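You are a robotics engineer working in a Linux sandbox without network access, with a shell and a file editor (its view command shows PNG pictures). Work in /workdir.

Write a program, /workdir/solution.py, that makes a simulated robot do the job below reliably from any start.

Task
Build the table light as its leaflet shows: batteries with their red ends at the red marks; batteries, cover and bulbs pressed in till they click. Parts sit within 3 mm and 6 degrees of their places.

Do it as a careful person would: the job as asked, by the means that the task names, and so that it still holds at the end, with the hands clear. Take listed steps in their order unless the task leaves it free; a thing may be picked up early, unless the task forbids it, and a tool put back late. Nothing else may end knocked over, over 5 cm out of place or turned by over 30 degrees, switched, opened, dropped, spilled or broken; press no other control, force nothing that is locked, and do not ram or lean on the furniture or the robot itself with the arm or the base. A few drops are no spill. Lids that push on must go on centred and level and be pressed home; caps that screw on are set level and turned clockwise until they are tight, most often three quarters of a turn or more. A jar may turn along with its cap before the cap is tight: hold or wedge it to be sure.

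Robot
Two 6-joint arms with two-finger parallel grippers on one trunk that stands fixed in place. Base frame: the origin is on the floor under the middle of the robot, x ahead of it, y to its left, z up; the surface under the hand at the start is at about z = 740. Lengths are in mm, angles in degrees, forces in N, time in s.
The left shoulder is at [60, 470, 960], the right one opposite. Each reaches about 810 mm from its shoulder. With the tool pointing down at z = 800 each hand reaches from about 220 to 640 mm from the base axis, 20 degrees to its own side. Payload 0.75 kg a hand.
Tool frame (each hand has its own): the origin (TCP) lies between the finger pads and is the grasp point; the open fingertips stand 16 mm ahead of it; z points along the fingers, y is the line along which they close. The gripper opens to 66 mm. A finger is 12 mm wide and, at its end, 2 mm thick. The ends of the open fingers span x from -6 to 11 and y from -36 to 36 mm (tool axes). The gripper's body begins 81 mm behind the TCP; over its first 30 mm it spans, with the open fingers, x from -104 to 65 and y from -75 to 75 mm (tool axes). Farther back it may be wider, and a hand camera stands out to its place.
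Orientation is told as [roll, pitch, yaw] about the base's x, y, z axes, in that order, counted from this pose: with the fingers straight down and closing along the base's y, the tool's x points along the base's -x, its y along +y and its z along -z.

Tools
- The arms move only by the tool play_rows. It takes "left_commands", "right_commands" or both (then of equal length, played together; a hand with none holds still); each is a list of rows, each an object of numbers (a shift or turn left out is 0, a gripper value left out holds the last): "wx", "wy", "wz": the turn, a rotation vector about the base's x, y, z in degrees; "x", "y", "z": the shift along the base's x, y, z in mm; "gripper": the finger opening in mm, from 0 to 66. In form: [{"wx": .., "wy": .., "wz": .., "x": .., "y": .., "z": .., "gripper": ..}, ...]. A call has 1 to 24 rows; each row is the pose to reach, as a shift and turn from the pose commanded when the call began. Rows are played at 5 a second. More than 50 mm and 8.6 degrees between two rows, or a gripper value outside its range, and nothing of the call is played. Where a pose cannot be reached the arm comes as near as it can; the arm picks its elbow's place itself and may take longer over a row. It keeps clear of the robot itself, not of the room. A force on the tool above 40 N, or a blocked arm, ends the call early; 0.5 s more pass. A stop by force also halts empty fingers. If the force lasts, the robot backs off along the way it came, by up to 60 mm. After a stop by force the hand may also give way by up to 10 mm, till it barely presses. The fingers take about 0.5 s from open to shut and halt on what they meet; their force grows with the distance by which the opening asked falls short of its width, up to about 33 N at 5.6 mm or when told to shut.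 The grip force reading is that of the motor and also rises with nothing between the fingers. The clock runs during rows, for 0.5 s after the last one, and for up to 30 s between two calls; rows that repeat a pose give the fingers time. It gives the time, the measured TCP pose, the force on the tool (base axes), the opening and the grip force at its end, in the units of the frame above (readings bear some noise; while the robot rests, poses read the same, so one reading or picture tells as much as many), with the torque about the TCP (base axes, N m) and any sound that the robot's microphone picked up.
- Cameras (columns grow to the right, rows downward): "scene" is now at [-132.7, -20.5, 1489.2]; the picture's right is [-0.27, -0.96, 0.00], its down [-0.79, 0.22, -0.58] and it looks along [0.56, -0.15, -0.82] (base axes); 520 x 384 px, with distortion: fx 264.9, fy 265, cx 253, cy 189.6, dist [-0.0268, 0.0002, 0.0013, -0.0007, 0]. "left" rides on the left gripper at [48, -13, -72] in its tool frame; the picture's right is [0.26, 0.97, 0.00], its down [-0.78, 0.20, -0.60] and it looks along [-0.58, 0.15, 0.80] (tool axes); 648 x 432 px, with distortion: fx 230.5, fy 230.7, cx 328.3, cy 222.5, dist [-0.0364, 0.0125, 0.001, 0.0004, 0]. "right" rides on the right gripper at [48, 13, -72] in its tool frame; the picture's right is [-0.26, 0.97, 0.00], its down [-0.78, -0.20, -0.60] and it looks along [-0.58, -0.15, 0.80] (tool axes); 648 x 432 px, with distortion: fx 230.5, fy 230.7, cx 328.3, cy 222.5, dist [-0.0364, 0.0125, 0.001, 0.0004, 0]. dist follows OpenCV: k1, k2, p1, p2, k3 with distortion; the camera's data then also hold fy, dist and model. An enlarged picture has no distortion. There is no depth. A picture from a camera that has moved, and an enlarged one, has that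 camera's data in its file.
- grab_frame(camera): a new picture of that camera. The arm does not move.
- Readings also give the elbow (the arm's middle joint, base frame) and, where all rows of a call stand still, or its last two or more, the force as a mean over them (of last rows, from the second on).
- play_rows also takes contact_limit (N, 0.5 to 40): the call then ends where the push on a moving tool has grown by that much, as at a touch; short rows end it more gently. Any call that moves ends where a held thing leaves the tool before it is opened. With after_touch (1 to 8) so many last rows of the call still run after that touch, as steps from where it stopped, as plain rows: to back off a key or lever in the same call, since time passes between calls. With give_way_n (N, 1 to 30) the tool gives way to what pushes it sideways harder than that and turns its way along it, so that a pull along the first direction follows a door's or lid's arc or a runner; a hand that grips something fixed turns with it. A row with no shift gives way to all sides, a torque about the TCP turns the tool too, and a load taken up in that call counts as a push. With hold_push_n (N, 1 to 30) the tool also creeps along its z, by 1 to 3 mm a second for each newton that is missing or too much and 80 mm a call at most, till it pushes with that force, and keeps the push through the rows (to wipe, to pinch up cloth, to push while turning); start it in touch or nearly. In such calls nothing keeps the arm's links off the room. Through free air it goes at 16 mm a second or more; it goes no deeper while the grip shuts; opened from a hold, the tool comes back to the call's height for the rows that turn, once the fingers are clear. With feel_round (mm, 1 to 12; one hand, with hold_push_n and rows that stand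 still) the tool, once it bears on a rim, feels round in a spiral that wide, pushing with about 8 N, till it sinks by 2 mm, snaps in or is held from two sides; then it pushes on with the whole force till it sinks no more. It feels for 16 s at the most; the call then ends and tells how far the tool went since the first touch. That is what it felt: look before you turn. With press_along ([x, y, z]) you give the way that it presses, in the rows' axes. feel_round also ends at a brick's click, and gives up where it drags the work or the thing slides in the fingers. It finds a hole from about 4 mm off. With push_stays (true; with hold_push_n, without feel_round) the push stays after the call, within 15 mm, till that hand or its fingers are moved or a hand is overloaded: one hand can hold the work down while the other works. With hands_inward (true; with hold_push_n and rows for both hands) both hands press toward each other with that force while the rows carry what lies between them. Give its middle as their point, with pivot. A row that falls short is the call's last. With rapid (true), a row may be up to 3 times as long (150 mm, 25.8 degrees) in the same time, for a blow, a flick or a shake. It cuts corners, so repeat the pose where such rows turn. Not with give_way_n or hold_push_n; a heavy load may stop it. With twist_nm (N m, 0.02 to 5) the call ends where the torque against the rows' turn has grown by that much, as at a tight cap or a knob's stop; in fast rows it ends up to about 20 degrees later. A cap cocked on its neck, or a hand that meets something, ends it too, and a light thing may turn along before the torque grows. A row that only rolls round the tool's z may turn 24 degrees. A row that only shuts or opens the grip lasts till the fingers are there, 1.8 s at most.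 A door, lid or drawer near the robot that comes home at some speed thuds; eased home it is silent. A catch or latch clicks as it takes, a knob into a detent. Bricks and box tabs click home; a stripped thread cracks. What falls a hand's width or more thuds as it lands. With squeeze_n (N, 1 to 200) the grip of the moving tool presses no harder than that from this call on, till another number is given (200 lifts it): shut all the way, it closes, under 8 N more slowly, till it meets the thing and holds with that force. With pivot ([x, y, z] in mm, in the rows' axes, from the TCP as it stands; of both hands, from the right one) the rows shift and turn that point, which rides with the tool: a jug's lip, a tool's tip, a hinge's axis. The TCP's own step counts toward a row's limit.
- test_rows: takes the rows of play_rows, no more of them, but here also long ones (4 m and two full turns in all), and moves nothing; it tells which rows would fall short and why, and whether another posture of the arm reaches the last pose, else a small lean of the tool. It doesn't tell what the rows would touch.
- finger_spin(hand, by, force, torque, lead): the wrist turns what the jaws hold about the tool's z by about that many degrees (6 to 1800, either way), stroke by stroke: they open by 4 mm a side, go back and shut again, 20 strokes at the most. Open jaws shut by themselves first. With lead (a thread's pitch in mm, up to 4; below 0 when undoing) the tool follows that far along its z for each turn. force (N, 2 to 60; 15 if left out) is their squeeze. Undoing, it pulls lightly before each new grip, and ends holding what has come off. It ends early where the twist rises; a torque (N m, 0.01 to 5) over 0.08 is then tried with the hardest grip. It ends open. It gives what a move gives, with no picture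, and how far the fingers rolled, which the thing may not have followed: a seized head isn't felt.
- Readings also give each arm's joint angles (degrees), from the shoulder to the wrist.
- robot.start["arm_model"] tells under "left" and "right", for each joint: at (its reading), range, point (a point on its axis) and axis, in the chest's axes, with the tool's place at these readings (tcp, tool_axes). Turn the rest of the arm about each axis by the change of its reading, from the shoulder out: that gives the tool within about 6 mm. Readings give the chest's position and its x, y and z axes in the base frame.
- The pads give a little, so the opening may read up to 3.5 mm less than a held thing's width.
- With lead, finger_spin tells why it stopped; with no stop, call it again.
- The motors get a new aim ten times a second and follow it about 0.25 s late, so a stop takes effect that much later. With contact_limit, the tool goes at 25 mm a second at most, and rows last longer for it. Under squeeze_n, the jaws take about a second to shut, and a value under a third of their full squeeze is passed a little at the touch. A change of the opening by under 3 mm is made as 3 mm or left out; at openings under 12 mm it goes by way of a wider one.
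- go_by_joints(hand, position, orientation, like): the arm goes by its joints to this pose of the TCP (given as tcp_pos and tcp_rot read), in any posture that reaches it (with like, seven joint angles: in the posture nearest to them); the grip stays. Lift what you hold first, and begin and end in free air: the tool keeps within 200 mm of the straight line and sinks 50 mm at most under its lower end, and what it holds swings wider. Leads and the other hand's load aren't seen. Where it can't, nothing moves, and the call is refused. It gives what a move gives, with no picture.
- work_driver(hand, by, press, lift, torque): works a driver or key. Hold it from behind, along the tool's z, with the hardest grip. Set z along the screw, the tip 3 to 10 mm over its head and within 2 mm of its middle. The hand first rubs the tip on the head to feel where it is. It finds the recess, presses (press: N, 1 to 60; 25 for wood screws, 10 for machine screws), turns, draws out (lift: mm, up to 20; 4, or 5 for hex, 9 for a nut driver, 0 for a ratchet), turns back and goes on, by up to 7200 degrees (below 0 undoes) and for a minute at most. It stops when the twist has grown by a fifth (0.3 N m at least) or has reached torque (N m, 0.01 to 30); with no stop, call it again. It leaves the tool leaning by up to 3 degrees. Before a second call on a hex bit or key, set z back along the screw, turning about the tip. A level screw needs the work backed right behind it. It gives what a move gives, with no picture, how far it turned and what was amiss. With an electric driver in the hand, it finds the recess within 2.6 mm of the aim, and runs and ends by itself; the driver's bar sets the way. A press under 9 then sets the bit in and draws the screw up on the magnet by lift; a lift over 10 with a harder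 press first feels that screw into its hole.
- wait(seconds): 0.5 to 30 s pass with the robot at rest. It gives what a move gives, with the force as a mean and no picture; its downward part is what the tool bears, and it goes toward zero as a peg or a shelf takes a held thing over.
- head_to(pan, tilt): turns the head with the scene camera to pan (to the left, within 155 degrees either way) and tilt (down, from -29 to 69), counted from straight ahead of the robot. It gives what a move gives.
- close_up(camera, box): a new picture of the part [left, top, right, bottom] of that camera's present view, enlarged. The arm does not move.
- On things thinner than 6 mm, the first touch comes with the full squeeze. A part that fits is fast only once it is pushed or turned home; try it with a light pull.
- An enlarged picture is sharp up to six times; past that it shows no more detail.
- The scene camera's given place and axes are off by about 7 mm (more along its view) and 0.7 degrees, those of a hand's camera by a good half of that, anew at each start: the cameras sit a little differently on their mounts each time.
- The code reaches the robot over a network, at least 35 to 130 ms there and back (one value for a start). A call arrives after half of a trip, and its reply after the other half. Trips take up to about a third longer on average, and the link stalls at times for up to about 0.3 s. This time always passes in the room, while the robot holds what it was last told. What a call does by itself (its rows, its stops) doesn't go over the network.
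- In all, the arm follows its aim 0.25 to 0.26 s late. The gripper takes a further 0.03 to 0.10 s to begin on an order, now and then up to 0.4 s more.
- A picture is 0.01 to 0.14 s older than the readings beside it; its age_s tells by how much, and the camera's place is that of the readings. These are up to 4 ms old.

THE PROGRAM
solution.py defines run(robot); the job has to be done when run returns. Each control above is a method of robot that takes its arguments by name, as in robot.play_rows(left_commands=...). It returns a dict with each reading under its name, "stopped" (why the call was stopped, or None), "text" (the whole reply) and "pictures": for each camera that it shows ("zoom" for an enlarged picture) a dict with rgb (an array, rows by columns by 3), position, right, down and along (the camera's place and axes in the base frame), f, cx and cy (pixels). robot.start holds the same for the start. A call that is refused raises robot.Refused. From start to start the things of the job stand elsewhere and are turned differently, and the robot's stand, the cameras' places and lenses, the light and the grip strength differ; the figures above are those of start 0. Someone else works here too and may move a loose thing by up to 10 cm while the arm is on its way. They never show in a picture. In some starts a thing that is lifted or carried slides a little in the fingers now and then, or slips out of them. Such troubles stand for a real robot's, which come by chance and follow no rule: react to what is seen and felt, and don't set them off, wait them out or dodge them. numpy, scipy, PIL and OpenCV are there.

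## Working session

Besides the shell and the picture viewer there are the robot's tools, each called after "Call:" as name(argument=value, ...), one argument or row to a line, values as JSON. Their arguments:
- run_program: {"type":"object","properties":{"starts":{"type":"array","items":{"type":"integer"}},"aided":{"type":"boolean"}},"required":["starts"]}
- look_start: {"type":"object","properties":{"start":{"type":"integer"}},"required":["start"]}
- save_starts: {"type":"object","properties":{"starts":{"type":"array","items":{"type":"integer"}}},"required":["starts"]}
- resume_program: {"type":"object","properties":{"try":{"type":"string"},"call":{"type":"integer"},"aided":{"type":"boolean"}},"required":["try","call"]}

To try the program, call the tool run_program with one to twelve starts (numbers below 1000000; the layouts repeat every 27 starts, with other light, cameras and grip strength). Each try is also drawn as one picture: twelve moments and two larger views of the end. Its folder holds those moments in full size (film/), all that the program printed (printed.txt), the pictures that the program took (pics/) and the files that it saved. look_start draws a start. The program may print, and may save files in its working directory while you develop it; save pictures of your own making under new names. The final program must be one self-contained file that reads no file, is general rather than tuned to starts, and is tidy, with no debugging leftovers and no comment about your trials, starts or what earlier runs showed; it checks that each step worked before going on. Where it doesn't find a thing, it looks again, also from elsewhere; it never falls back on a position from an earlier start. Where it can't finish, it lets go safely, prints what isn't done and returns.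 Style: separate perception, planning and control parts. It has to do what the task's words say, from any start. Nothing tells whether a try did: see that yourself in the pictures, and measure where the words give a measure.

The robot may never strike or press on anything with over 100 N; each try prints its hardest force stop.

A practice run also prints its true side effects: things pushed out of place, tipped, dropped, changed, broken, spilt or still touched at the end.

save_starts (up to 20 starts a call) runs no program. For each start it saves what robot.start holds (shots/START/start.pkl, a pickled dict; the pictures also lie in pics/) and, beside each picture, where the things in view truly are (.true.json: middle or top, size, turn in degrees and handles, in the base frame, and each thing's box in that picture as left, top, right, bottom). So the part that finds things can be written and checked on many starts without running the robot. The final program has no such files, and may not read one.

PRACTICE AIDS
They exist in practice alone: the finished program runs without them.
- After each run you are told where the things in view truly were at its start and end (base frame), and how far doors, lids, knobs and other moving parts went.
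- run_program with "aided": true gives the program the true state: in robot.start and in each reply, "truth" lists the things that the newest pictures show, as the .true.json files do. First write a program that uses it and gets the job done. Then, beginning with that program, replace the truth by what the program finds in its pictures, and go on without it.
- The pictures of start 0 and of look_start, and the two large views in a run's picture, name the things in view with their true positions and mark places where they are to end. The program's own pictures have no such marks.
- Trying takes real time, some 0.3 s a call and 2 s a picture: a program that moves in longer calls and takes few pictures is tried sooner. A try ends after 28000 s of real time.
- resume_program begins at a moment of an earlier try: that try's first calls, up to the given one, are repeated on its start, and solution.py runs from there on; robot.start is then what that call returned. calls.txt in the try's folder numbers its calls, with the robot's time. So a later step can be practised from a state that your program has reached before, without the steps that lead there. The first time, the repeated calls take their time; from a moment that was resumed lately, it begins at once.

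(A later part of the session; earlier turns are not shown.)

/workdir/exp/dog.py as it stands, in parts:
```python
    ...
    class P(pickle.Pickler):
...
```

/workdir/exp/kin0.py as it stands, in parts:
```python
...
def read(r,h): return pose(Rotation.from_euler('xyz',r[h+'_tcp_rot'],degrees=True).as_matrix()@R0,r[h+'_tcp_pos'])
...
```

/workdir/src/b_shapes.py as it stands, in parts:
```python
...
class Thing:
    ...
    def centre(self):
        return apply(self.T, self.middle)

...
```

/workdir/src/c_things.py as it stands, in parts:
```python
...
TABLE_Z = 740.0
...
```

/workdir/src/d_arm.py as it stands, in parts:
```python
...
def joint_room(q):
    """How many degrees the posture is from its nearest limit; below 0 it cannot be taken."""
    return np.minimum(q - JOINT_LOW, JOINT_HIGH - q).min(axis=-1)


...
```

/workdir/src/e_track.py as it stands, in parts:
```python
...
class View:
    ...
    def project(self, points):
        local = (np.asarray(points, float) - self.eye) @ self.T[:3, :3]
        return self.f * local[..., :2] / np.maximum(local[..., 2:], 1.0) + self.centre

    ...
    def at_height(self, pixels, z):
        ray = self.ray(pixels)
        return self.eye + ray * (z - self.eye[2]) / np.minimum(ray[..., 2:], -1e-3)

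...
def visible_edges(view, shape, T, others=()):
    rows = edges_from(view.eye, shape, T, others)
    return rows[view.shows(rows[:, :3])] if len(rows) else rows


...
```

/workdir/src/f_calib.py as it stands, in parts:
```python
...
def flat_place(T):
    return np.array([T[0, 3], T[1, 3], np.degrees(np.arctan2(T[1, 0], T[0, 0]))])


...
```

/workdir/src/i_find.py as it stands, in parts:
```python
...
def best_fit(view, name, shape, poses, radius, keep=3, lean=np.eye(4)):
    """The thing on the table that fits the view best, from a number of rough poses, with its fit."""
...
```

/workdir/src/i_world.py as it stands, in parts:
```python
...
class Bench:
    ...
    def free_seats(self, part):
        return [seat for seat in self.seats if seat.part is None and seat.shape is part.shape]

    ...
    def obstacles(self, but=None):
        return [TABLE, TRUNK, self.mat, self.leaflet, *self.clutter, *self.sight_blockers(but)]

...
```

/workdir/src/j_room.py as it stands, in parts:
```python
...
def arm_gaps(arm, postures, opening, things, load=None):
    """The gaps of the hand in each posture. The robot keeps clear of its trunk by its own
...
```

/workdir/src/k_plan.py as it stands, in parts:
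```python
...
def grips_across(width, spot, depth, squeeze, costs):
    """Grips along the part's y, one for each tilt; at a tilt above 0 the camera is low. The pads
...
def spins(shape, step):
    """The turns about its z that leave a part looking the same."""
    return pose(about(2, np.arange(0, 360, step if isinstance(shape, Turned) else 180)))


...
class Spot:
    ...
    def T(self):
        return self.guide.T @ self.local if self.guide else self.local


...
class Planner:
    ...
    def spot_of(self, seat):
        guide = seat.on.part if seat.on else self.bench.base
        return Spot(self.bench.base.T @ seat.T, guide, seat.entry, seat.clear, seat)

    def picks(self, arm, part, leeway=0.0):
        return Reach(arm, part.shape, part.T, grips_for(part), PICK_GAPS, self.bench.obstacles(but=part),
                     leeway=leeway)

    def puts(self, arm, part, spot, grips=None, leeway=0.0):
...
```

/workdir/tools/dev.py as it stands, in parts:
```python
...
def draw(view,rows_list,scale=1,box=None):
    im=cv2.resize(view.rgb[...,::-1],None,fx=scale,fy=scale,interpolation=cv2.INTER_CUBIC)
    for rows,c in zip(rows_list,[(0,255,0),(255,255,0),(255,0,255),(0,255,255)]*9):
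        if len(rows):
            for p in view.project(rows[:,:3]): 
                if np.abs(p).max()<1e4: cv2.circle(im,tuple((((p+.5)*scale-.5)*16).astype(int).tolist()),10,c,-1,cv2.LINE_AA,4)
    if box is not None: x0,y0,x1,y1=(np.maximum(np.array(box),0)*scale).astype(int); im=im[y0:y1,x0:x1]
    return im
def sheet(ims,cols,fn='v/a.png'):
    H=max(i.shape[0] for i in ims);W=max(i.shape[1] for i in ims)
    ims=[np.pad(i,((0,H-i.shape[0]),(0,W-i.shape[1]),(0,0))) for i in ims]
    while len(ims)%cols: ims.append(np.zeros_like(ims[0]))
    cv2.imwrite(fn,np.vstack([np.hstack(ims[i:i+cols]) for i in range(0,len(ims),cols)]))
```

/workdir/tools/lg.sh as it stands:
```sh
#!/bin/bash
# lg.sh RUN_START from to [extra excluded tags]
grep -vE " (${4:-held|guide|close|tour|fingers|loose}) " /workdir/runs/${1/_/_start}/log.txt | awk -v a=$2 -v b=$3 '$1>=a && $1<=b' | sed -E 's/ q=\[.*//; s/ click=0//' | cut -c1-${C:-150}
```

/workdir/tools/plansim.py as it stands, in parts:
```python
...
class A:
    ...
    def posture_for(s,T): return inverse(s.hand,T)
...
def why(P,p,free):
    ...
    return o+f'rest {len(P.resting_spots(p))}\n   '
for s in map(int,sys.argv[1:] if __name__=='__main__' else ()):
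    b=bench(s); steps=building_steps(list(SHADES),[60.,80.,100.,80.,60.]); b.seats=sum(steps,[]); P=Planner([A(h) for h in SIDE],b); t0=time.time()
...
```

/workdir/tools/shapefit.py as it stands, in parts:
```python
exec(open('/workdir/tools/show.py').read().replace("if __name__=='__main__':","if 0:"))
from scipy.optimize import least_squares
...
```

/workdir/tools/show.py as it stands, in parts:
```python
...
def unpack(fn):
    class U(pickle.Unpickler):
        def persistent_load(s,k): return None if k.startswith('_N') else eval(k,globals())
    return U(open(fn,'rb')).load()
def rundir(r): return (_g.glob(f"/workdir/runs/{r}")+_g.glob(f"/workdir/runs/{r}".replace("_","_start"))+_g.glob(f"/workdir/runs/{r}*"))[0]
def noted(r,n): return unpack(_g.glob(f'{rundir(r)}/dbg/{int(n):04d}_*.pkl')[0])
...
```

```bash
cd /workdir && tools/lg.sh 030_23 0 2000 | grep -E "MOVE|TROUBLE|search|grip |inspect" | sed -n '/part=bulb/,$p' | cut -c1-150; echo; tools/lg.sh 030_22 0 2000 | grep -E "MOVE|TROUBLE|search|base |drag" | cut -c1-170
```

```text
498 c435 596s MOVE part=bulb at=[578 281 756] arm=left cost=1.61 to=[458 -5.0 844] seat=True
502 c437 604s inspect d=[-3.8 -2.5 -0.1 -1.0 0.0 -0.7] over=1.10 grip=[0.0 -62 0.0] w=15.00 open=27.00 cost=1.64
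511 c446 616s grip miss=[0.6 0.1 1.3 -0.4 -0.2 0.3] width=13.60 f=[-4.7 0.9 5.8] ff=32.90
537 c467 643s TROUBLE why=bulb: no click here, so it is tried elsewhere
560 c483 663s TROUBLE why=bulb: no click here, so it is tried elsewhere
580 c499 683s MOVE part=bulb at=[505 253 755] arm=left cost=1.84 to=[459 -5.0 844] seat=True
584 c501 692s inspect d=[-2.7 -3.6 -0.1 -0.7 -0.2 -0.8] over=0.96 grip=[0.0 -55 0.0] w=15.00 open=18.00 cost=3.03
591 c508 701s grip miss=[-0.6 -0.3 1.0 -0.1 -0.6 0.3] width=13.40 f=[1.2 0.4 4.0] ff=33.10
617 c528 732s TROUBLE why=bulb: no click here, so it is tried elsewhere
654 c560 772s grip miss=[-0.2 0.6 -0.5 -1.0 -1.3 0.0] width=13.60 f=[-0.3 0.4 1.3] ff=32.60
658 c562 774s TROUBLE why=bulb: no click here, so it is tried elsewhere
693 c594 817s grip miss=[0.7 1.3 0.4 -0.5 -0.1 1.1] width=0.00 f=[0.8 -0.6 1.6] ff=25.70
694 c596 820s TROUBLE why=the grip missed
695 c596 820s MOVE part=bulb at=[428 71 747] arm=left cost=4.76 to=[461 -5.0 844] seat=True
699 c598 831s inspect d=[0.7 -2.2 -0.1 -0.1 -0.9 4.2] over=0.78 grip=[0.0 70 0.0] w=15.00 open=18.00 cost=6.03
703 c600 836s inspect d=[0.1 0.7 0.0 -0.3 -0.6 -0.0] over=0.56 grip=[0.0 70 0.0] w=15.00 open=18.00 cost=5.02
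709 c605 843s grip miss=[1.0 1.1 8.1 -0.4 -0.6 0.1] width=18.30 f=[-3.2 5.4 10.1] ff=0.40
711 c607 846s MOVE part=bulb at=[428 70 747] arm=left cost=6.00 to=[461 -5.0 844] seat=True
715 c609 853s inspect d=[0.9 -1.0 -0.0 0.2 0.1 1.8] over=0.63 grip=[0.0 70 0.0] w=15.00 open=18.00 cost=6.17
721 c614 860s grip miss=[2.7 0.7 7.9 -0.6 -0.5 0.7] width=17.80 f=[-2.6 5.2 10.8] ff=0.30
723 c616 863s MOVE part=bulb at=[429 69 747] arm=left cost=6.36 to=[442 244 773] seat=False
727 c618 870s inspect d=[0.4 -1.0 0.0 -0.3 -0.1 -3.9] over=0.84 grip=[69.3 -69.3 -69.3] w=39.10 open=45.10 cost=6.53
734 c624 878s grip miss=[-0.9 -0.1 3.8 -0.6 0.2 0.4] width=45.50 f=[3.7 -1.2 10.1] ff=2.00
736 c626 881s MOVE part=bulb at=[430 68 747] arm=left cost=6.92 to=[461 -5.0 844] seat=True
740 c628 888s inspect d=[-0.3 0.1 -0.0 0.4 -0.1 5.6] over=0.62 grip=[0.0 70 0.0] w=15.00 open=18.00 cost=7.35
746 c633 895s grip miss=[2.1 0.0 8.0 -0.5 -0.6 0.6] width=18.00 f=[-5.7 7.5 8.5] ff=0.10
748 c635 898s MOVE part=bulb at=[429 68 747] arm=left cost=6.88 to=[442 244 773] seat=False
752 c637 906s inspect d=[0.8 -1.2 0.0 0.4 1.3 -3.7] over=1.00 grip=[69.3 -69.3 -69.3] w=39.10 open=51.10 cost=7.20
764 c650 923s grip miss=[-1.4 -0.0 3.6 -0.5 1.0 0.1] width=29.70 f=[0.0 2.0 8.9] ff=9.20
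765 c652 926s TROUBLE why=the grip missed
766 c652 926s MOVE part=bulb at=[430 67 747] arm=left cost=7.09 to=[461 -5.0 844] seat=True
773 c656 935s TROUBLE why=bulb: not found where it was
778 c658 938s search missing={}
779 c658 938s MOVE part=bulb at=[423 65 747] arm=left cost=4.80 to=[461 -5.0 844] seat=True
783 c660 947s inspect d=[0.7 -0.4 0.2 0.1 0.9 0.3] over=0.27 grip=[0.0 -80 0.0] w=15.00 open=21.00 cost=4.76
792 c668 957s grip miss=[3.1 -0.4 5.5 -1.7 -1.3 1.3] width=20.70 f=[3.5 -1.7 10.5] ff=0.10
794 c670 960s MOVE part=bulb at=[424 64 748] arm=left cost=5.44 to=[461 -5.0 844] seat=True
798 c672 969s inspect d=[-0.5 0.0 -0.2 0.1 -1.5 1.6] over=0.51 grip=[0.0 70 0.0] w=15.00 open=18.00 cost=5.63
809 c683 983s grip miss=[-0.3 -0.6 1.0 -1.7 -1.6 0.8] width=13.60 f=[0.9 -0.3 11.9] ff=33.20
917 c769 1088s grip miss=[0.1 -0.3 -0.2 0.3 -0.1 -0.1] width=13.60 f=[-6.1 3.4 2.0] ff=33.10
969 c806 1130s TROUBLE why=bulb: it does not go in
980 c820 1153s MOVE part=bulb at=[458 138 774] arm=left cost=1.33 to=[458 -6.0 844] seat=True
984 c822 1161s inspect d=[-0.1 -1.1 -0.0 0.6 0.0 -0.1] over=0.62 grip=[0.0 -55 0.0] w=15.00 open=27.00 cost=1.35
990 c828 1169s grip miss=[1.1 -0.0 1.1 -0.0 -0.1 0.5] width=13.60 f=[0.8 0.3 3.6] ff=32.80
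1028 c862 1214s grip miss=[-1.3 -0.3 -0.9 -0.4 -0.6 0.2] width=13.60 f=[-1.0 0.7 1.3] ff=32.40
1032 c864 1217s TROUBLE why=bulb: no click here, so it is tried elsewhere
1054 c882 1239s MOVE part=bulb at=[482 93 755] arm=left cost=6.15 to=[441 244 773] seat=False
1058 c884 1247s inspect d=[-0.3 -7.0 -0.0 0.0 -0.3 1.7] over=0.44 grip=[0.0 -62 0.0] w=15.00 open=21.00 cost=6.21
1062 c887 1254s inspect d=[-0.5 -0.0 -0.3 -0.3 0.2 -0.4] over=0.53 grip=[0.0 -62 0.0] w=15.00 open=21.00 cost=5.24
1068 c892 1261s grip miss=[-0.5 -2.2 11.6 -0.7 -0.0 0.7] width=20.70 f=[-4.2 3.0 10.3] ff=0.50

53 c48 60s search missing={} doubtful=stem[514.  69.]0.55 red sh[ 531. -298.]0.54 bulb[523. 292.]0.54 bulb[373. 230.]0.53
56 c50 94s dragfrom share=0.87 d=[-0.5 -0.2 0.4 0.0 -0.2 -0.1] at=[494.1 -80.6 87] to=[450 -68 102]
63 c57 104s dragged off=[12.8 -10.5 0.8 0.2 -0.3 -2.0] f=[9.2 2.0 0.1] w=20.60
64 c71 112s base share=0.87 place=[463.1 -78.2 99.6]
65 c71 112s MOVE part=battery at=[691 376 747] arm=left cost=1.78 to=[489 -70 779] seat=True
99 c99 151s MOVE part=battery at=[718 260 755] arm=left cost=3.16 to=[498 -127 779] seat=True
137 c143 195s base share=0.80 place=[463 -79 99.8]
138 c143 195s MOVE part=green shade at=[604 -261 768] arm=right cost=0.10 to=[448 -258 748] seat=False
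166 c182 239s base share=0.80 place=[462.9 -79 99.8]
191 c199 260s search missing={} doubtful=stem[480.  75.]0.51 red sh[ 531. -299.]0.33 bulb[396.  76.]0.50
195 c201 285s search missing={} doubtful=stem[480.  75.]0.51 bulb[396.  76.]0.50 red sh[ 531. -299.]0.31
196 c212 292s base share=0.80 place=[462.9 -79.3 99.8]
221 c229 314s search missing={} doubtful=stem[487.  77.]0.52 red sh[ 531. -299.]0.39 bulb[396.  76.]0.39 bulb[423. 385.]0.37
231 c236 348s search missing={} doubtful=stem[487.  77.]0.52 red sh[ 531. -299.]0.44 bulb[395.  76.]0.39 bulb[422. 384.]0.34
232 c236 348s TROUBLE why=UPSET no way is found to bring a cover to its place
233 c247 361s base share=0.80 place=[462.7 -79.5 99.8]
258 c264 383s search missing={} doubtful=stem[488.  77.]0.53 red sh[ 531. -299.]0.30 bulb[396.  76.]0.50
262 c266 407s search missing={} doubtful=stem[488.  77.]0.53 bulb[396.  76.]0.50 red sh[ 531. -299.]0.30
263 c277 413s base share=0.80 place=[462.7 -79.5 99.8]
288 c294 435s search missing={} doubtful=red sh[ 531. -299.]0.28 bulb[396.  76.]0.54 bulb[475. 309.]0.45
295 c299 463s search missing={'red shade': 1} doubtful=bulb[396.  76.]0.54 bulb[422. 384.]0.37
305 c306 476s search missing={'red shade': 1} doubtful=bulb[396.  76.]0.54 bulb[422. 384.]0.39
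312 c310 487s search missing={'red shade': 1} doubtful=bulb[396.  76.]0.54 bulb[422. 384.]0.39
313 c321 498s base share=0.80 place=[462.5 -79.5 99.8]
338 c338 522s search missing={} doubtful=stem[479.  74.]0.50 red sh[ 531. -299.]0.37 bulb[396.  76.]0.52 bulb[422. 385.]0.38
345 c343 550s search missing={} doubtful=stem[479.  74.]0.50 bulb[396.  76.]0.52 red sh[ 531. -299.]0.42 bulb[422. 385.]0.41
346 c343 550s TROUBLE why=UPSET no way is found to bring a cover to its place
347 c354 562s base share=0.80 place=[462.4 -79.5 99.8]
372 c371 585s search missing={} doubtful=stem[488.  77.]0.51 red sh[ 531. -298.]0.37 bulb[396.  76.]0.55
376 c373 610s search missing={} doubtful=stem[488.  77.]0.51 bulb[396.  76.]0.55 red sh[ 531. -299.]0.43
377 c384 615s base share=0.80 place=[462.3 -79.5 99.8]
402 c401 638s search missing={} doubtful=red sh[ 531. -299.]0.34 bulb[396.  76.]0.54
406 c403 664s search missing={} doubtful=bulb[396.  76.]0.54 red sh[ 531. -299.]0.29
407 c414 671s base share=0.79 place=[462.4 -79.5 99.8]
432 c431 694s search missing={} doubtful=red sh[ 531. -298.]0.42 bulb[396.  76.]0.48
436 c433 721s search missing={} doubtful=bulb[396.  76.]0.48 red sh[ 530. -299.]0.45
437 c433 721s TROUBLE why=UPSET no way is found to bring a cover to its place
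438 c444 726s base share=0.79 place=[462.4 -79.6 99.8]
463 c461 749s search missing={} doubtful=stem[488.  78.]0.53 red sh[ 531. -299.]0.28 bulb[395.  76.]0.50 bulb[485. 299.]0.48
467 c463 771s search missing={} doubtful=stem[488.  78.]0.53 bulb[395.  76.]0.50 bulb[485. 299.]0.48 red sh[ 531. -299.]0.29
468 c474 777s base share=0.80 place=[462.3 -79.5 99.8]
493 c491 801s search missing={} doubtful=red sh[ 530. -299.]0.37 bulb[519. 146.]0.47
500 c496 830s search missing={} doubtful=red sh[ 530. -299.]0.42 bulb[523. 160.]0.51
501 c507 842s base share=0.79 place=[462.3 -79.6 99.8]
526 c524 866s search missing={} doubtful=red sh[ 531. -299.]0.31 bulb[395.  76.]0.54
530 c526 889s search missing={} doubtful=bulb[395.  76.]0.54 red sh[ 531. -299.]0.30
531 c526 889s TROUBLE why=UPSET no way is found to bring a cover to its place
```

```bash
cd /workdir && cat tools/plansim.py; cat > /tmp/a.py <<'E'
exec(open('/workdir/tools/show.py').read().replace("__name__=='__main__'","False"))
d=rundir('030_22')
b=unpack(d+'/dbg/state_143.pkl')
B=b.bench
print('tray',flat_place(B.tray.T),'mat',flat_place(B.mat.T),'leaflet',B.leaflet.T[:3,3])
for p in B.parts: print(p.name,p.shape.length if hasattr(p.shape,'length') else '',p.centre.round(1),p.T[:3,2].round(2),round(p.credit,2), flat_place(p.T)[2].round())
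D=noted('030_22',137); v=D['view']
im=draw(v,[visible_edges(v,t.shape,t.T) for t in [B.base,B.mat,B.tray,*B.parts]],1400/v.size[0])
sheet([im],1)
E
python3 /tmp/a.py
```

```text
"""kinematic walk through the whole job on saved benches"""
exec(open('/workdir/tools/lib.py').read())
ST=pickle.load(open('/workdir/shots/0/start.pkl','rb'))
class A:
    def __init__(s,h): s.hand,s.offsets,s.q,s.misses=h,np.zeros(6),READY,[]
    def view_from(s,T):
        L=ST['pictures'][s.hand]; m=inv(forward(s.hand,read_posture(ST,s.hand)))@said_pose(L); return View(L['rgb'],1.1*L['f'],(L['cx'],L['cy']),T@m,finger_blinds(m,66.))
    def tool_at(s,q): return forward(s.hand,q)
    def posture_for(s,T): return inverse(s.hand,T)
def bench(s):
    b=pickle.load(open(f'/tmp/bench{s}.pkl','rb'))
    for t in b.parts+[b.base,b.tray,b.mat,b.leaflet]: t.berth,t.care=CAUTION.get(t.name,(.6,.5)); t.refusals=Counter()
    for p in b.parts:
        c=apply(p.T,p.corners); g=(c[:,2]-b.floor(c)).min()
        if abs(g)<3.5: p.T=shifted(p.T,-g*UP)
    for p in b.parts: p.shape={'battery':BATTERY,'bulb':BULB,'cover':COVER}.get(p.name) or (STEMS[p.shape.length] if p.name=='stem' else SHADES[p.name.split()[0]])
    return b
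def why(P,p,free):
    b=P.bench; g=grips_for(p); th=b.obstacles(but=p); o=f'\n      {p.name} {p.centre.round()} axis {p.T[:3,2].round(2)} '
    for a in P.arms:
        tools=levelled(p.shape,p.T)@spins(p.shape,10)@np.array([x.T for x in g])[:,None]; k=np.isfinite(pose_costs(a,tools,0.))
        pt=np.isfinite(np.min([P.puts(a,p,P.spot_of(x)).costs for x in free if x.shape is p.shape],axis=0))
        if k.any():
            w=np.array([x.width+3 for x in g])[np.nonzero(k)[0]]
            room=np.min([arm_gaps(a,a.posture_for(shifted(tools[k],h*way_in(tools[k]))),w,th) for h in(0,11,25,45)],axis=0); i=room.min(axis=1).argmax()
            o+=f"{a.hand}: ik{k.sum()} {th[room[i].argmin()].name} {room[i].min():.1f} pick {np.flatnonzero(np.isfinite(P.picks(a,p).costs))}"
        o+=f" {a.hand[0]}put {pt.sum()}; "
    return o+f'rest {len(P.resting_spots(p))}\n   '
for s in map(int,sys.argv[1:] if __name__=='__main__' else ()):
    b=bench(s); steps=building_steps(list(SHADES),[60.,80.,100.,80.,60.]); b.seats=sum(steps,[]); P=Planner([A(h) for h in SIDE],b); t0=time.time()
    out=[f'{s}: {flat_place(b.base.T).round()} c{P.base_cost(b.base.T[None],b.seats)[0]:.0f}']
    for k in range(3):
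        d=P.best_drag(2.5)
        if not d: break
        b.move_base(d[2][-1]); out.append(f'drag {d[0].hand[0]} {flat_place(b.base.T).round()} c{P.base_cost(b.base.T[None],b.seats)[0]:.0f}')
    for step in steps:
        for n in range(16):
            free=[x for x in step if not x.part and not(x.on and not x.on.part)]; parts=[p for p in b.loose if any(x.shape is p.shape for x in free)]
            if not parts: break
            m=P.next_move(free) or P.next_move(free,2.5); tag=''
            if not m and n<len(step)+5: m=next((x for x in map(P.clearing_move,P.in_the_way(free)) if x),None); tag='CLEAR'
            if not m: out.append('!!'+''.join(why(P,p,free) for p in parts)); break
            if not m.spot.seat and not tag: tag='>'
            if tag or m.cost>3 or os.environ.get('ALL'): out.append(f'{tag}{m.part.name[:3]}{m.arm.hand[0].upper()}{m.cost:.1f}'+'e'*int(abs(m.grip.T[2,1])>.9)+'h'*(not m.spot.seat and m.spot.guide is not None))
            m.part.T=m.spot.T
            if m.spot.seat: m.spot.seat.part=m.part
    print(' '.join(out),f'{time.time()-t0:.0f}s',flush=True)
tray [557.64 211.99  -0.01] mat [ 556.94 -347.98   -0.11] leaflet [758.8  -13.47 742.45]
cover  [ 674.4 -233.1  758.4] [0. 0. 1.] 1.0 108.0
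stem 60.0 [379.2 183.6 770. ] [-0. -0.  1.] 0.66 -0.0
stem 100.0 [442.8 284.1 799. ] [-0.01 -0.    1.  ] 0.69 -0.0
stem 60.0 [544.8 239.2 778.1] [-0.01 -0.    1.  ] 0.65 -0.0
stem 80.0 [442.4 140.1 789.3] [-0.01 -0.01  1.  ] 0.62 -0.0
stem 80.0 [514.4  68.8 774.3] [-0.02 -0.84  0.55] 0.55 -1.0
red shade 40 [ 531.2 -298.3  768.4] [-0.02 -0.    1.  ] 0.54 -0.0
yellow shade 40 [ 667.4 -365.3  768.4] [-0.02 -0.01  1.  ] 0.68 0.0
blue shade 40 [ 491.6 -422.5  768.1] [-0.  0.  1.] 0.91 0.0
green shade 40 [ 603.9 -260.6  768.2] [0.   0.01 1.  ] 0.81 -0.0
purple shade 40 [ 585.  -384.2  768.3] [-0.01 -0.01  1.  ] 0.83 -0.0
bulb 39.1 [631.7 347.7 747.4] [ 0.99 -0.09  0.07] 0.66 26.0
bulb 39.1 [658.2 196.  755.6] [ 0.95 -0.28  0.11] 0.7 60.0
bulb 39.1 [485.  300.4 752. ] [0.22 0.97 0.06] 0.61 -12.0
bulb 39.1 [523.5 292.  747.4] [ 0.38 -0.92  0.07] 0.54 21.0
bulb 39.1 [373.  230.3 747.4] [-0.31  0.95  0.07] 0.53 16.0
battery 48.75 [484.6 -47.1 779.4] [-0.17  0.99  0.  ] 0.9 -170.0
battery 48.75 [ 494.3 -103.1  779.4] [-0.17  0.99  0.  ] 0.89 -170.0
```

View /workdir/v/a.png

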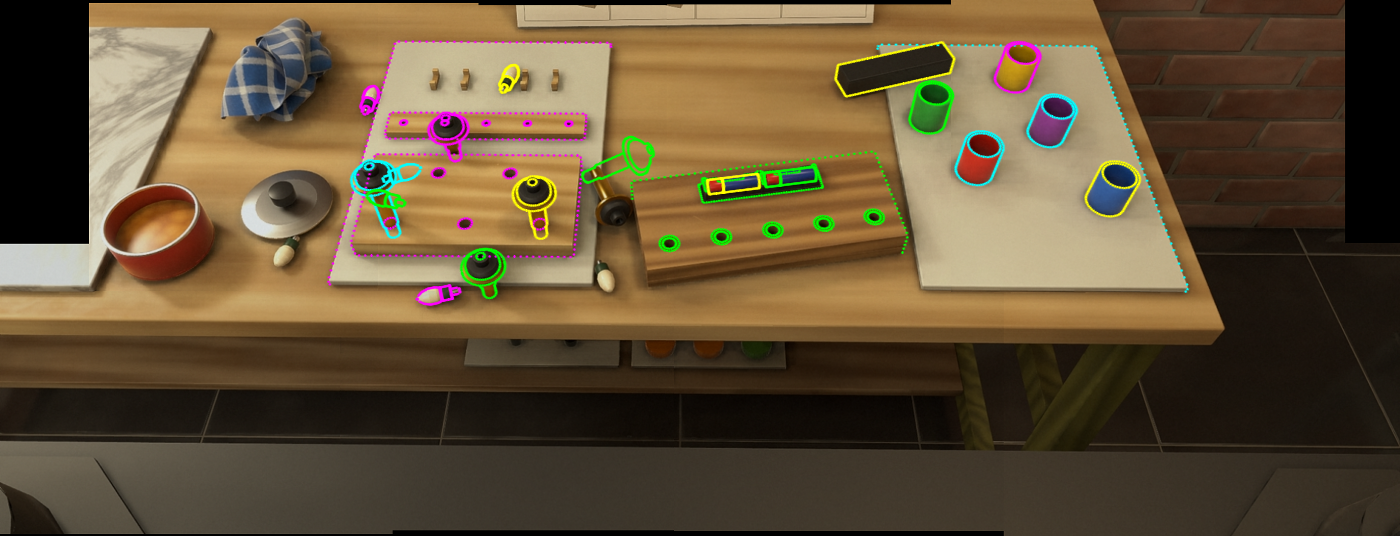

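```bash
cd /workdir && cat > /tmp/a.py <<'E'
exec(open('/workdir/tools/show.py').read().replace("__name__=='__main__'","False"))
exec(open('/workdir/tools/plansim.py').read().split('\n',2)[2].replace("__name__=='__main__'","False"))
d=rundir('030_22')
print(sorted(int(f.split('_')[-1][:-4]) for f in _g.glob(d+'/dbg/state*')))
b=unpack(d+'/dbg/state_171.pkl' if os.path.exists(d+'/dbg/state_171.pkl') else d+'/dbg/state_143.pkl')
B=b.bench; P=b.planner
p=B.parts[0]; free=B.free_seats(p)
print(why(P,p,free))
for a in P.arms:
    print(a.hand,'pick',P.picks(a,p).costs.round(1),'put',P.puts(a,p,P.spot_of(free[0])).costs.round(1))
a=P.arms[1]
for tilt in (30,40,45,50,55,60,70):
  for x in (-40,0,40):
    for g in grips_across(29.,np.array([x,0,13.]),9.,200,{tilt:0,-tilt:0}):
        tools=p.T@spins(p.shape,10)@g.T
        q=a.posture_for(tools); i=joint_room(q).argmax()
        print(tilt,x,q[i].round(),joint_room(q[i]).round(), arm_gaps(a,q[i][None],41.,B.obstacles(but=p)).min().round(1),end=' | ')
    print()
E
python3 /tmp/a.py
```

```text
[48, 99, 143, 171, 236, 343, 433]

      cover [ 674. -233.  758.] axis [0. 0. 1.]  lput 2;  rput 11; rest 79
   
left pick [inf inf inf inf inf inf inf inf inf inf inf] put [inf 1.1 inf inf inf inf inf inf inf 1.1 inf]
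right pick [inf inf inf inf inf inf inf inf inf inf inf] put [0.4 0.3 0.3 0.3 0.3 0.4 0.3 0.3 0.3 0.3 0.4]
30 -40 [  9.  80.  12.  28.  93. -94.] -10.0 3.9 | 30 -40 [ 27.  80.  12. -31.  93. -77.] -10.0 7.7 | 
30 0 [ 13.  80.  12.  28.  91. -91.] -10.0 7.1 | 30 0 [ 31.  80.  12. -31.  95. -74.] -10.0 7.8 | 
30 40 [ 16.  80.  12.  29.  89. -88.] -10.0 9.7 | 30 40 [ 34.  80.  12. -30.  96. -71.] -10.0 7.9 | 
40 -40 [  7.  82.  12.  38.  94. -96.] -11.0 -10.2 | 40 -40 [ 30.  82.  12. -41.  95. -75.] -12.0 10.0 | 
40 0 [ 10.  82.  12.  38.  92. -94.] -11.0 5.6 | 40 0 [ 33.  82.  12. -40.  97. -72.] -12.0 5.3 | 
40 40 [ 29.  82.  12. -41.  95. 105.] -11.0 9.5 | 40 40 [ 36.  82.  12. -40.  99. -70.] -12.0 -8.6 | 
45 -40 [ 37.  83.  12. -44. 100. 111.] -12.0 2.6 | 45 -40 [ 31.  83.  12. -45.  96. -73.] -13.0 8.5 | 
45 0 [ 34.  83.  12. -45.  98. 108.] -12.0 4.5 | 45 0 [ 34.  83.  12. -45.  98. -71.] -13.0 0.6 | 
45 40 [ 30.  83.  12. -45.  96. 106.] -12.0 11.0 | 45 40 [ 37.  83.  12. -44. 100. -69.] -13.0 -12.3 | 
50 -40 [ 38.  84.  12. -49. 101. 111.] -13.0 -3.8 | 50 -40 [ 32.  84.  12. -50.  97. -73.] -14.0 -3.8 | 
50 0 [ 35.  84.  12. -49.  99. 109.] -13.0 0.2 | 50 0 [ 35.  84.  12. -49.  99. -70.] -14.0 -4.9 | 
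50 40 [ 31.  84.  12. -50.  97. 107.] -13.0 12.9 | 50 40 [ 38.  84.  12. -49. 101. -68.] -14.0 -17.4 | 
55 -40 [ 39.  85.  12. -53. 103. 111.] -14.0 -9.9 | 55 -40 [ 33.  86.  12. -54.  98. -72.] -15.0 -15.5 | 
55 0 [ 36.  85.  12. -54. 100. 110.] -15.0 -1.9 | 55 0 [ 36.  86.  12. -54. 100. -70.] -15.0 -14.4 | 
55 40 [ 32.  85.  12. -55.  98. 108.] -15.0 11.5 | 55 40 [ 39.  85.  12. -53. 103. -68.] -15.0 -18.4 | 
60 -40 [ 39.  86.  12. -58. 104. 112.] -16.0 -15.6 | 60 -40 [ 34.  87.  12. -59.  99. -71.] -16.0 -26.6 | 
60 0 [ 36.  86.  12. -58. 102. 110.] -16.0 -7.0 | 60 0 [ 37.  87.  12. -58. 102. -69.] -16.0 -25.3 | 
60 40 [ 33.  86.  12. -59.  99. 109.] -16.0 5.2 | 60 40 [ 40.  87.  12. -58. 104. -68.] -16.0 -23.8 | 
70 -40 [ 41.  89.  12. -67. 107. 112.] -18.0 -20.3 | 70 -40 [ 35.  90.  12. -68. 101. -70.] -19.0 -46.7 | 
70 0 [ 38.  89.  12. -67. 104. 111.] -18.0 -13.1 | 70 0 [ 38.  89.  12. -67. 104. -69.] -19.0 -44.8 | 
70 40 [ 34.  89.  12. -68. 101. 110.] -19.0 -6.1 | 70 40 [ 41.  89.  12. -66. 107. -68.] -19.0 -42.7 | 
```

```bash
cd /workdir && cat > /tmp/a.py <<'E'
exec(open('/workdir/tools/show.py').read().replace("__name__=='__main__'","False"))
d=rundir('030_23')
b=unpack(d+'/dbg/state_596.pkl')
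B=b.bench
print('tray',flat_place(B.tray.T),'base',flat_place(B.base.T))
for p in B.parts: print(p.name,p.centre.round(1),p.T[:3,2].round(2),round(p.credit,2))
n=[int(f.split('/')[-1][:4]) for f in sorted(_g.glob(d+'/dbg/0*_base.pkl'))][-1]
D=noted('030_23',n); v=D['view']
im=draw(v,[visible_edges(v,t.shape,t.T) for t in [B.base,B.tray,*B.parts]],1400/v.size[0]); ims=[]
cv2.imwrite('/workdir/v/b.png',im[...,::-1] if 0 else im)
for n in (698,714,739,797,1057,1061):
    D=noted('030_23',n); v=D['view']; v.rgb=np.clip((v.rgb/255.)**.75*265,0,255).astype(np.uint8)
    im=draw(v,[visible_edges(v,t.shape,t.T) for t in [*D['things'],*[o for o in D['others'] if o.name in('base','tray')]]],480/v.size[0]); cv2.putText(im,str(n),(3,14),0,.5,(0,0,255),1); ims.append(im)
sheet(ims,3)
E
python3 /tmp/a.py; grep -n "def draw" -A12 tools/lib.py
```

```text
tray [508.02 212.69   0.38] base [455.29 -32.39 -11.24]
stem [411.7   4.8 792. ] [0. 0. 1.] 0.65
stem [362.7  14.6 782. ] [0. 0. 1.] 0.7
stem [509.8 -14.7 792. ] [0. 0. 1.] 0.75
stem [460.8  -4.9 802. ] [0. 0. 1.] 0.55
blue shade [ 332.  -395.4  764.1] [-0.26 -0.    0.97] 0.97
green shade [ 626.9 -397.6  768.3] [-0.    0.02  1.  ] 0.75
purple shade [ 401.2 -326.3  768.1] [-0.01  0.    1.  ] 0.87
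yellow shade [ 556.9 -406.6  768.5] [-0.01  0.03  1.  ] 0.71
red shade [ 660.9 -286.6  768.3] [-0.01  0.    1.  ] 0.73
bulb [427.6  71.4 747.4] [-0.81  0.58  0.1 ] 0.65
bulb [481.9  92.6 755.2] [0.57 0.81 0.13] 0.69
bulb [359.9  13.6 822.6] [0.07 0.01 1.  ] 0.77
bulb [563.4 222.8 755.9] [0.1  0.98 0.14] 0.65
bulb [558.8 -24.4 823.6] [0. 0. 1.] 0.81
stem [558.8 -24.4 782. ] [0. 0. 1.] 0.53
6:def draw(view,rows_list,scale=1,box=None):
7-    im=cv2.resize(view.rgb[...,::-1],None,fx=scale,fy=scale,interpolation=cv2.INTER_CUBIC)
8-    for rows,c in zip(rows_list,[(0,255,0),(255,255,0),(255,0,255),(0,255,255)]*19):
9-        if len(rows):
10-            for p in view.project(rows[:,:3]):
11-                if np.abs(p).max()<1e4: cv2.circle(im,tuple((((p+.5)*scale-.5)*16).astype(int).tolist()),10,c,-1,cv2.LINE_AA,4)
12-    if box is not None: x0,y0,x1,y1=(np.maximum(np.array(box),0)*scale).astype(int); im=im[y0:y1,x0:x1]
13-    return im
14-def sheet(ims,cols,fn='/workdir/v/a.png'):
15-    H=max(i.shape[0] for i in ims);W=max(i.shape[1] for i in ims)
16-    ims=[np.pad(i,((0,H-i.shape[0]),(0,W-i.shape[1]),(0,0))) for i in ims]
17-    while len(ims)%cols: ims.append(np.zeros_like(ims[0]))
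18-    cv2.imwrite(fn,np.vstack([np.hstack(ims[i:i+cols]) for i in range(0,len(ims),cols)]))
```

View /workdir/v/a.png

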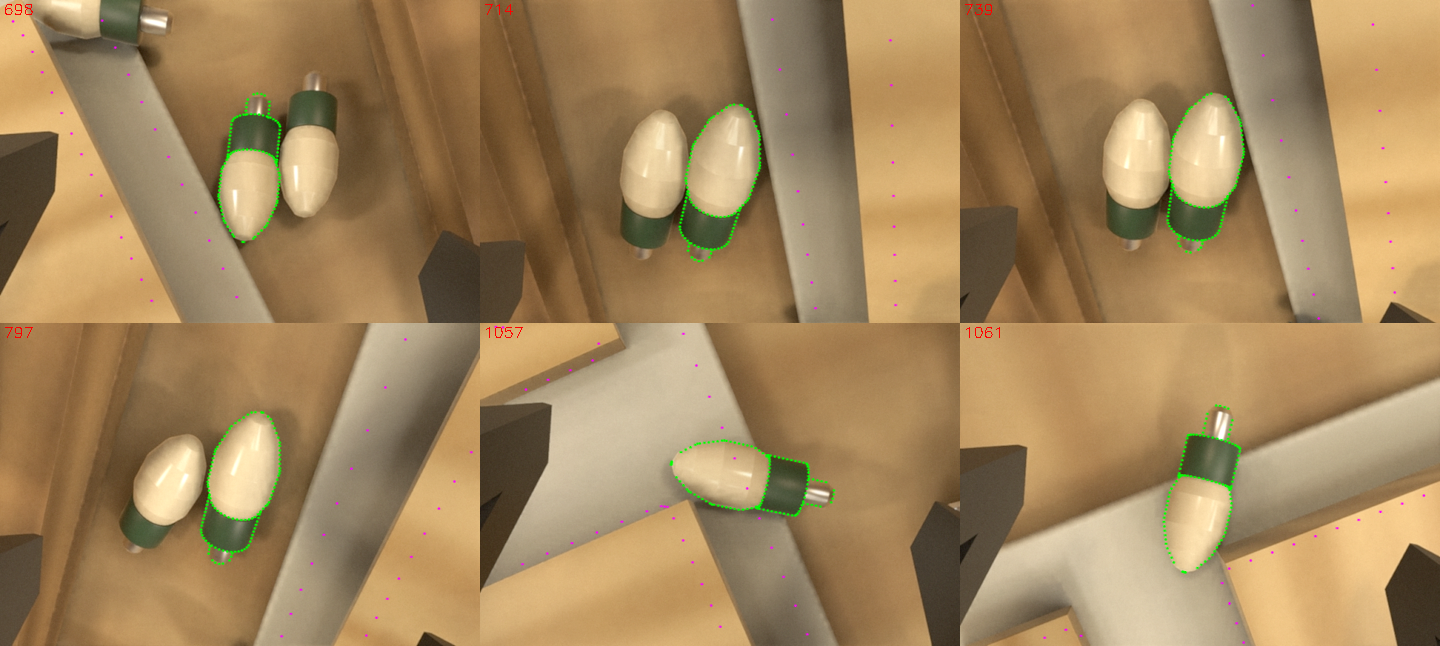

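View /workdir/v/b.png

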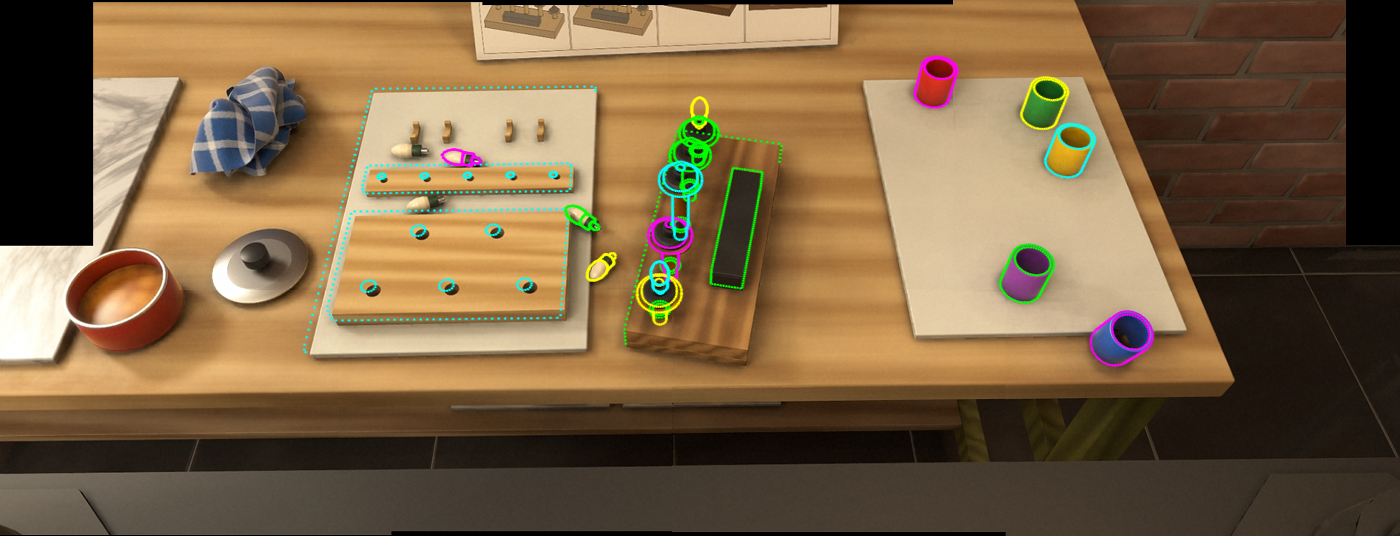

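```bash
cd /workdir && cat > /tmp/a.py <<'E'
exec(open('/workdir/tools/show.py').read().replace("__name__=='__main__'","False"))
for s in (22,23,24,26,27,29,31,40,41,43,44,45):
    d=rundir(f'030_{s}')
    st=sorted(_g.glob(d+'/dbg/state*'),key=lambda f:int(f.split('_')[-1][:-4]))
    B=unpack(st[0]).bench
    o=[]
    fs=sorted(_g.glob(d+'/dbg/*_base.pkl'))
    for f in fs[:3]+fs[3:][-3:]:
        v=unpack(f)['view']; t=time.time()
        r=[]
        for th in (B.tray,B.mat):
            x,y,yaw=flat_place(th.T)
            _,fit=best_fit(v,th.name,th.shape,[th.T],110,1)
            if fit is None: r.append('None'); continue
            X,Y,_=v.at_height(v.project(fit.T[:3,3]),TABLE_Z)
            r.append(f'{X-x:.1f},{Y-y:.1f},{flat_place(fit.T)[2]-yaw:.1f}/{fit.share:.2f}')
        o.append(' '.join(r))
    print(s,' | '.join(o),f'{time.time()-t:.1f}s')
E
python3 /tmp/a.py
```

```text
22 -0.0,-0.2,-0.0/0.84 0.1,-0.3,0.1/0.94 | 0.1,-0.2,-0.0/0.85 0.1,-0.3,0.1/0.92 | 0.1,-0.2,-0.0/0.85 0.1,-0.4,0.1/0.94 | -0.5,-0.8,-0.0/0.85 -0.4,-0.9,0.1/0.94 | -0.5,-0.8,-0.0/0.84 -0.4,-0.9,0.1/0.92 | -0.5,-0.8,-0.0/0.85 -0.5,-0.9,0.0/0.94 0.1s
23 0.1,0.0,-0.1/0.84 0.3,-0.4,0.1/0.97 | -1.4,-1.3,0.0/0.85 0.3,-0.4,0.1/0.99 | -1.4,-1.4,0.0/0.84 0.4,-0.4,0.1/0.97 | -4.7,-4.4,0.6/0.93 0.4,-0.4,0.1/0.97 0.1s
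24 -0.2,-0.1,0.0/0.87 -0.5,-0.1,0.0/0.75 | -0.2,-0.1,0.0/0.88 -0.5,-0.1,0.0/0.77 | 1.8,0.5,0.2/0.87 -0.5,-0.1,0.0/0.74 | 3.9,0.1,0.4/0.96 -0.8,-0.8,-0.0/1.00 | 3.9,0.1,0.4/0.96 -0.8,-0.8,-0.0/1.00 | 3.9,0.0,0.4/0.96 -0.8,-0.8,-0.0/0.99 0.1s
26 -0.1,-0.2,-0.0/0.93 0.2,-0.2,0.0/0.92 | -0.1,-0.1,-0.0/0.93 0.2,-0.2,0.0/0.91 | -0.6,-0.2,0.0/0.98 0.0,0.0,0.1/0.92 | -1.6,-0.1,0.2/0.99 0.2,0.0,0.0/0.92 | -1.6,-0.1,0.2/0.99 0.2,-0.0,0.0/0.99 0.1s
27 0.0,0.2,-0.1/0.89 0.4,-0.7,0.1/0.83 | 0.0,0.2,-0.1/0.90 0.6,-0.6,0.0/0.82 | -0.2,0.4,-0.1/0.92 0.5,-0.5,0.1/0.82 | -0.2,0.4,-0.1/0.99 0.4,-0.6,0.1/0.82 | 1.2,0.4,0.1/1.00 0.8,-3.5,0.7/0.82 | 1.2,0.4,0.1/1.00 0.8,-3.5,0.7/1.00 0.1s
29 -0.2,-0.3,0.0/0.89 -0.5,-0.3,0.1/0.87 | -0.2,-0.3,0.0/0.89 -0.5,-0.3,0.1/0.87 | -0.2,-0.3,0.0/0.90 -0.5,-0.3,0.1/0.87 | 0.1,0.1,0.0/0.99 -0.5,-0.2,0.1/0.87 | 0.2,0.1,0.0/0.99 -0.5,-0.1,0.1/0.87 | 0.2,0.1,0.0/0.99 0.1,-0.1,-0.0/1.00 0.1s
31 -0.1,-0.1,-0.0/0.91 0.1,-0.4,-0.0/0.82 | -0.1,-0.1,-0.0/0.91 0.1,-0.4,-0.0/0.82 | -0.1,-0.1,-0.0/0.92 0.1,-0.4,-0.0/0.82 | -10.6,4.2,-0.5/0.99 -2.4,0.3,0.1/0.79 | -10.7,4.2,-0.5/0.99 -2.4,0.3,0.1/0.83 | -10.8,4.2,-0.5/0.99 -2.4,0.3,0.1/0.81 0.1s
40 -0.2,-0.2,-0.0/0.86 1.8,-0.7,-0.0/0.88 | -5.2,-32.2,-2.7/0.87 0.6,-0.1,0.1/0.82 | -5.2,-32.2,-2.7/0.87 1.4,-0.2,-0.0/0.87 | -5.3,-32.3,-2.7/0.98 0.8,-0.6,0.0/0.90 | -5.3,-32.3,-2.7/0.98 0.4,-0.7,0.1/0.86 | -5.3,-32.3,-2.7/0.99 0.8,-0.7,0.0/0.86 0.1s
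41 0.0,0.0,-0.0/0.85 0.4,-0.3,-0.0/0.81 | 0.0,0.0,-0.0/0.85 1.0,-0.2,-0.1/0.81 | 0.0,0.1,-0.0/0.97 1.0,-0.1,-0.1/0.81 | -0.2,0.1,-0.1/0.98 0.8,-0.4,-0.1/0.81 | -0.2,0.3,-0.0/0.98 0.8,-0.4,-0.1/0.82 | -0.2,0.3,-0.0/0.97 0.4,-0.7,-0.0/1.00 0.1s
43 -0.1,0.1,-0.0/0.85 0.3,-0.2,0.0/0.82 | -0.1,0.0,-0.0/0.88 0.3,-0.2,0.0/0.82 | -0.2,0.0,-0.0/0.88 0.3,-0.2,0.0/0.82 | -0.3,0.2,-0.1/0.94 0.3,-0.2,0.0/0.83 | 0.1,0.9,0.2/0.96 0.3,-0.2,0.0/0.82 | 0.1,0.9,0.2/0.96 0.3,-0.1,0.0/0.99 0.1s
44 -0.1,-0.1,-0.1/0.82 0.6,-0.2,-0.0/0.83 | -0.1,-0.1,-0.1/0.83 0.6,-0.2,-0.0/0.84 | -0.1,-0.1,-0.1/0.81 0.7,-0.2,-0.1/0.87 | 0.2,0.7,-0.1/0.96 0.3,-0.7,-0.0/0.88 | 0.3,0.6,-0.1/0.96 0.1,-0.7,0.0/0.88 | 0.2,0.6,-0.1/0.96 0.3,-0.7,-0.0/0.88 0.1s
45 0.2,-0.1,-0.1/0.92 0.1,-0.2,0.1/0.83 | 0.6,-0.1,-0.1/0.91 0.2,-0.2,0.1/0.83 | 0.6,-0.1,-0.1/0.91 0.1,-0.2,0.1/0.91 | -0.8,-0.9,-0.3/0.99 0.1,-0.2,0.1/0.91 | -1.3,-1.1,-0.2/0.98 -0.2,-0.4,0.1/0.91 | -1.3,-1.1,-0.2/0.98 -0.1,-0.3,0.1/1.00 0.1s
```

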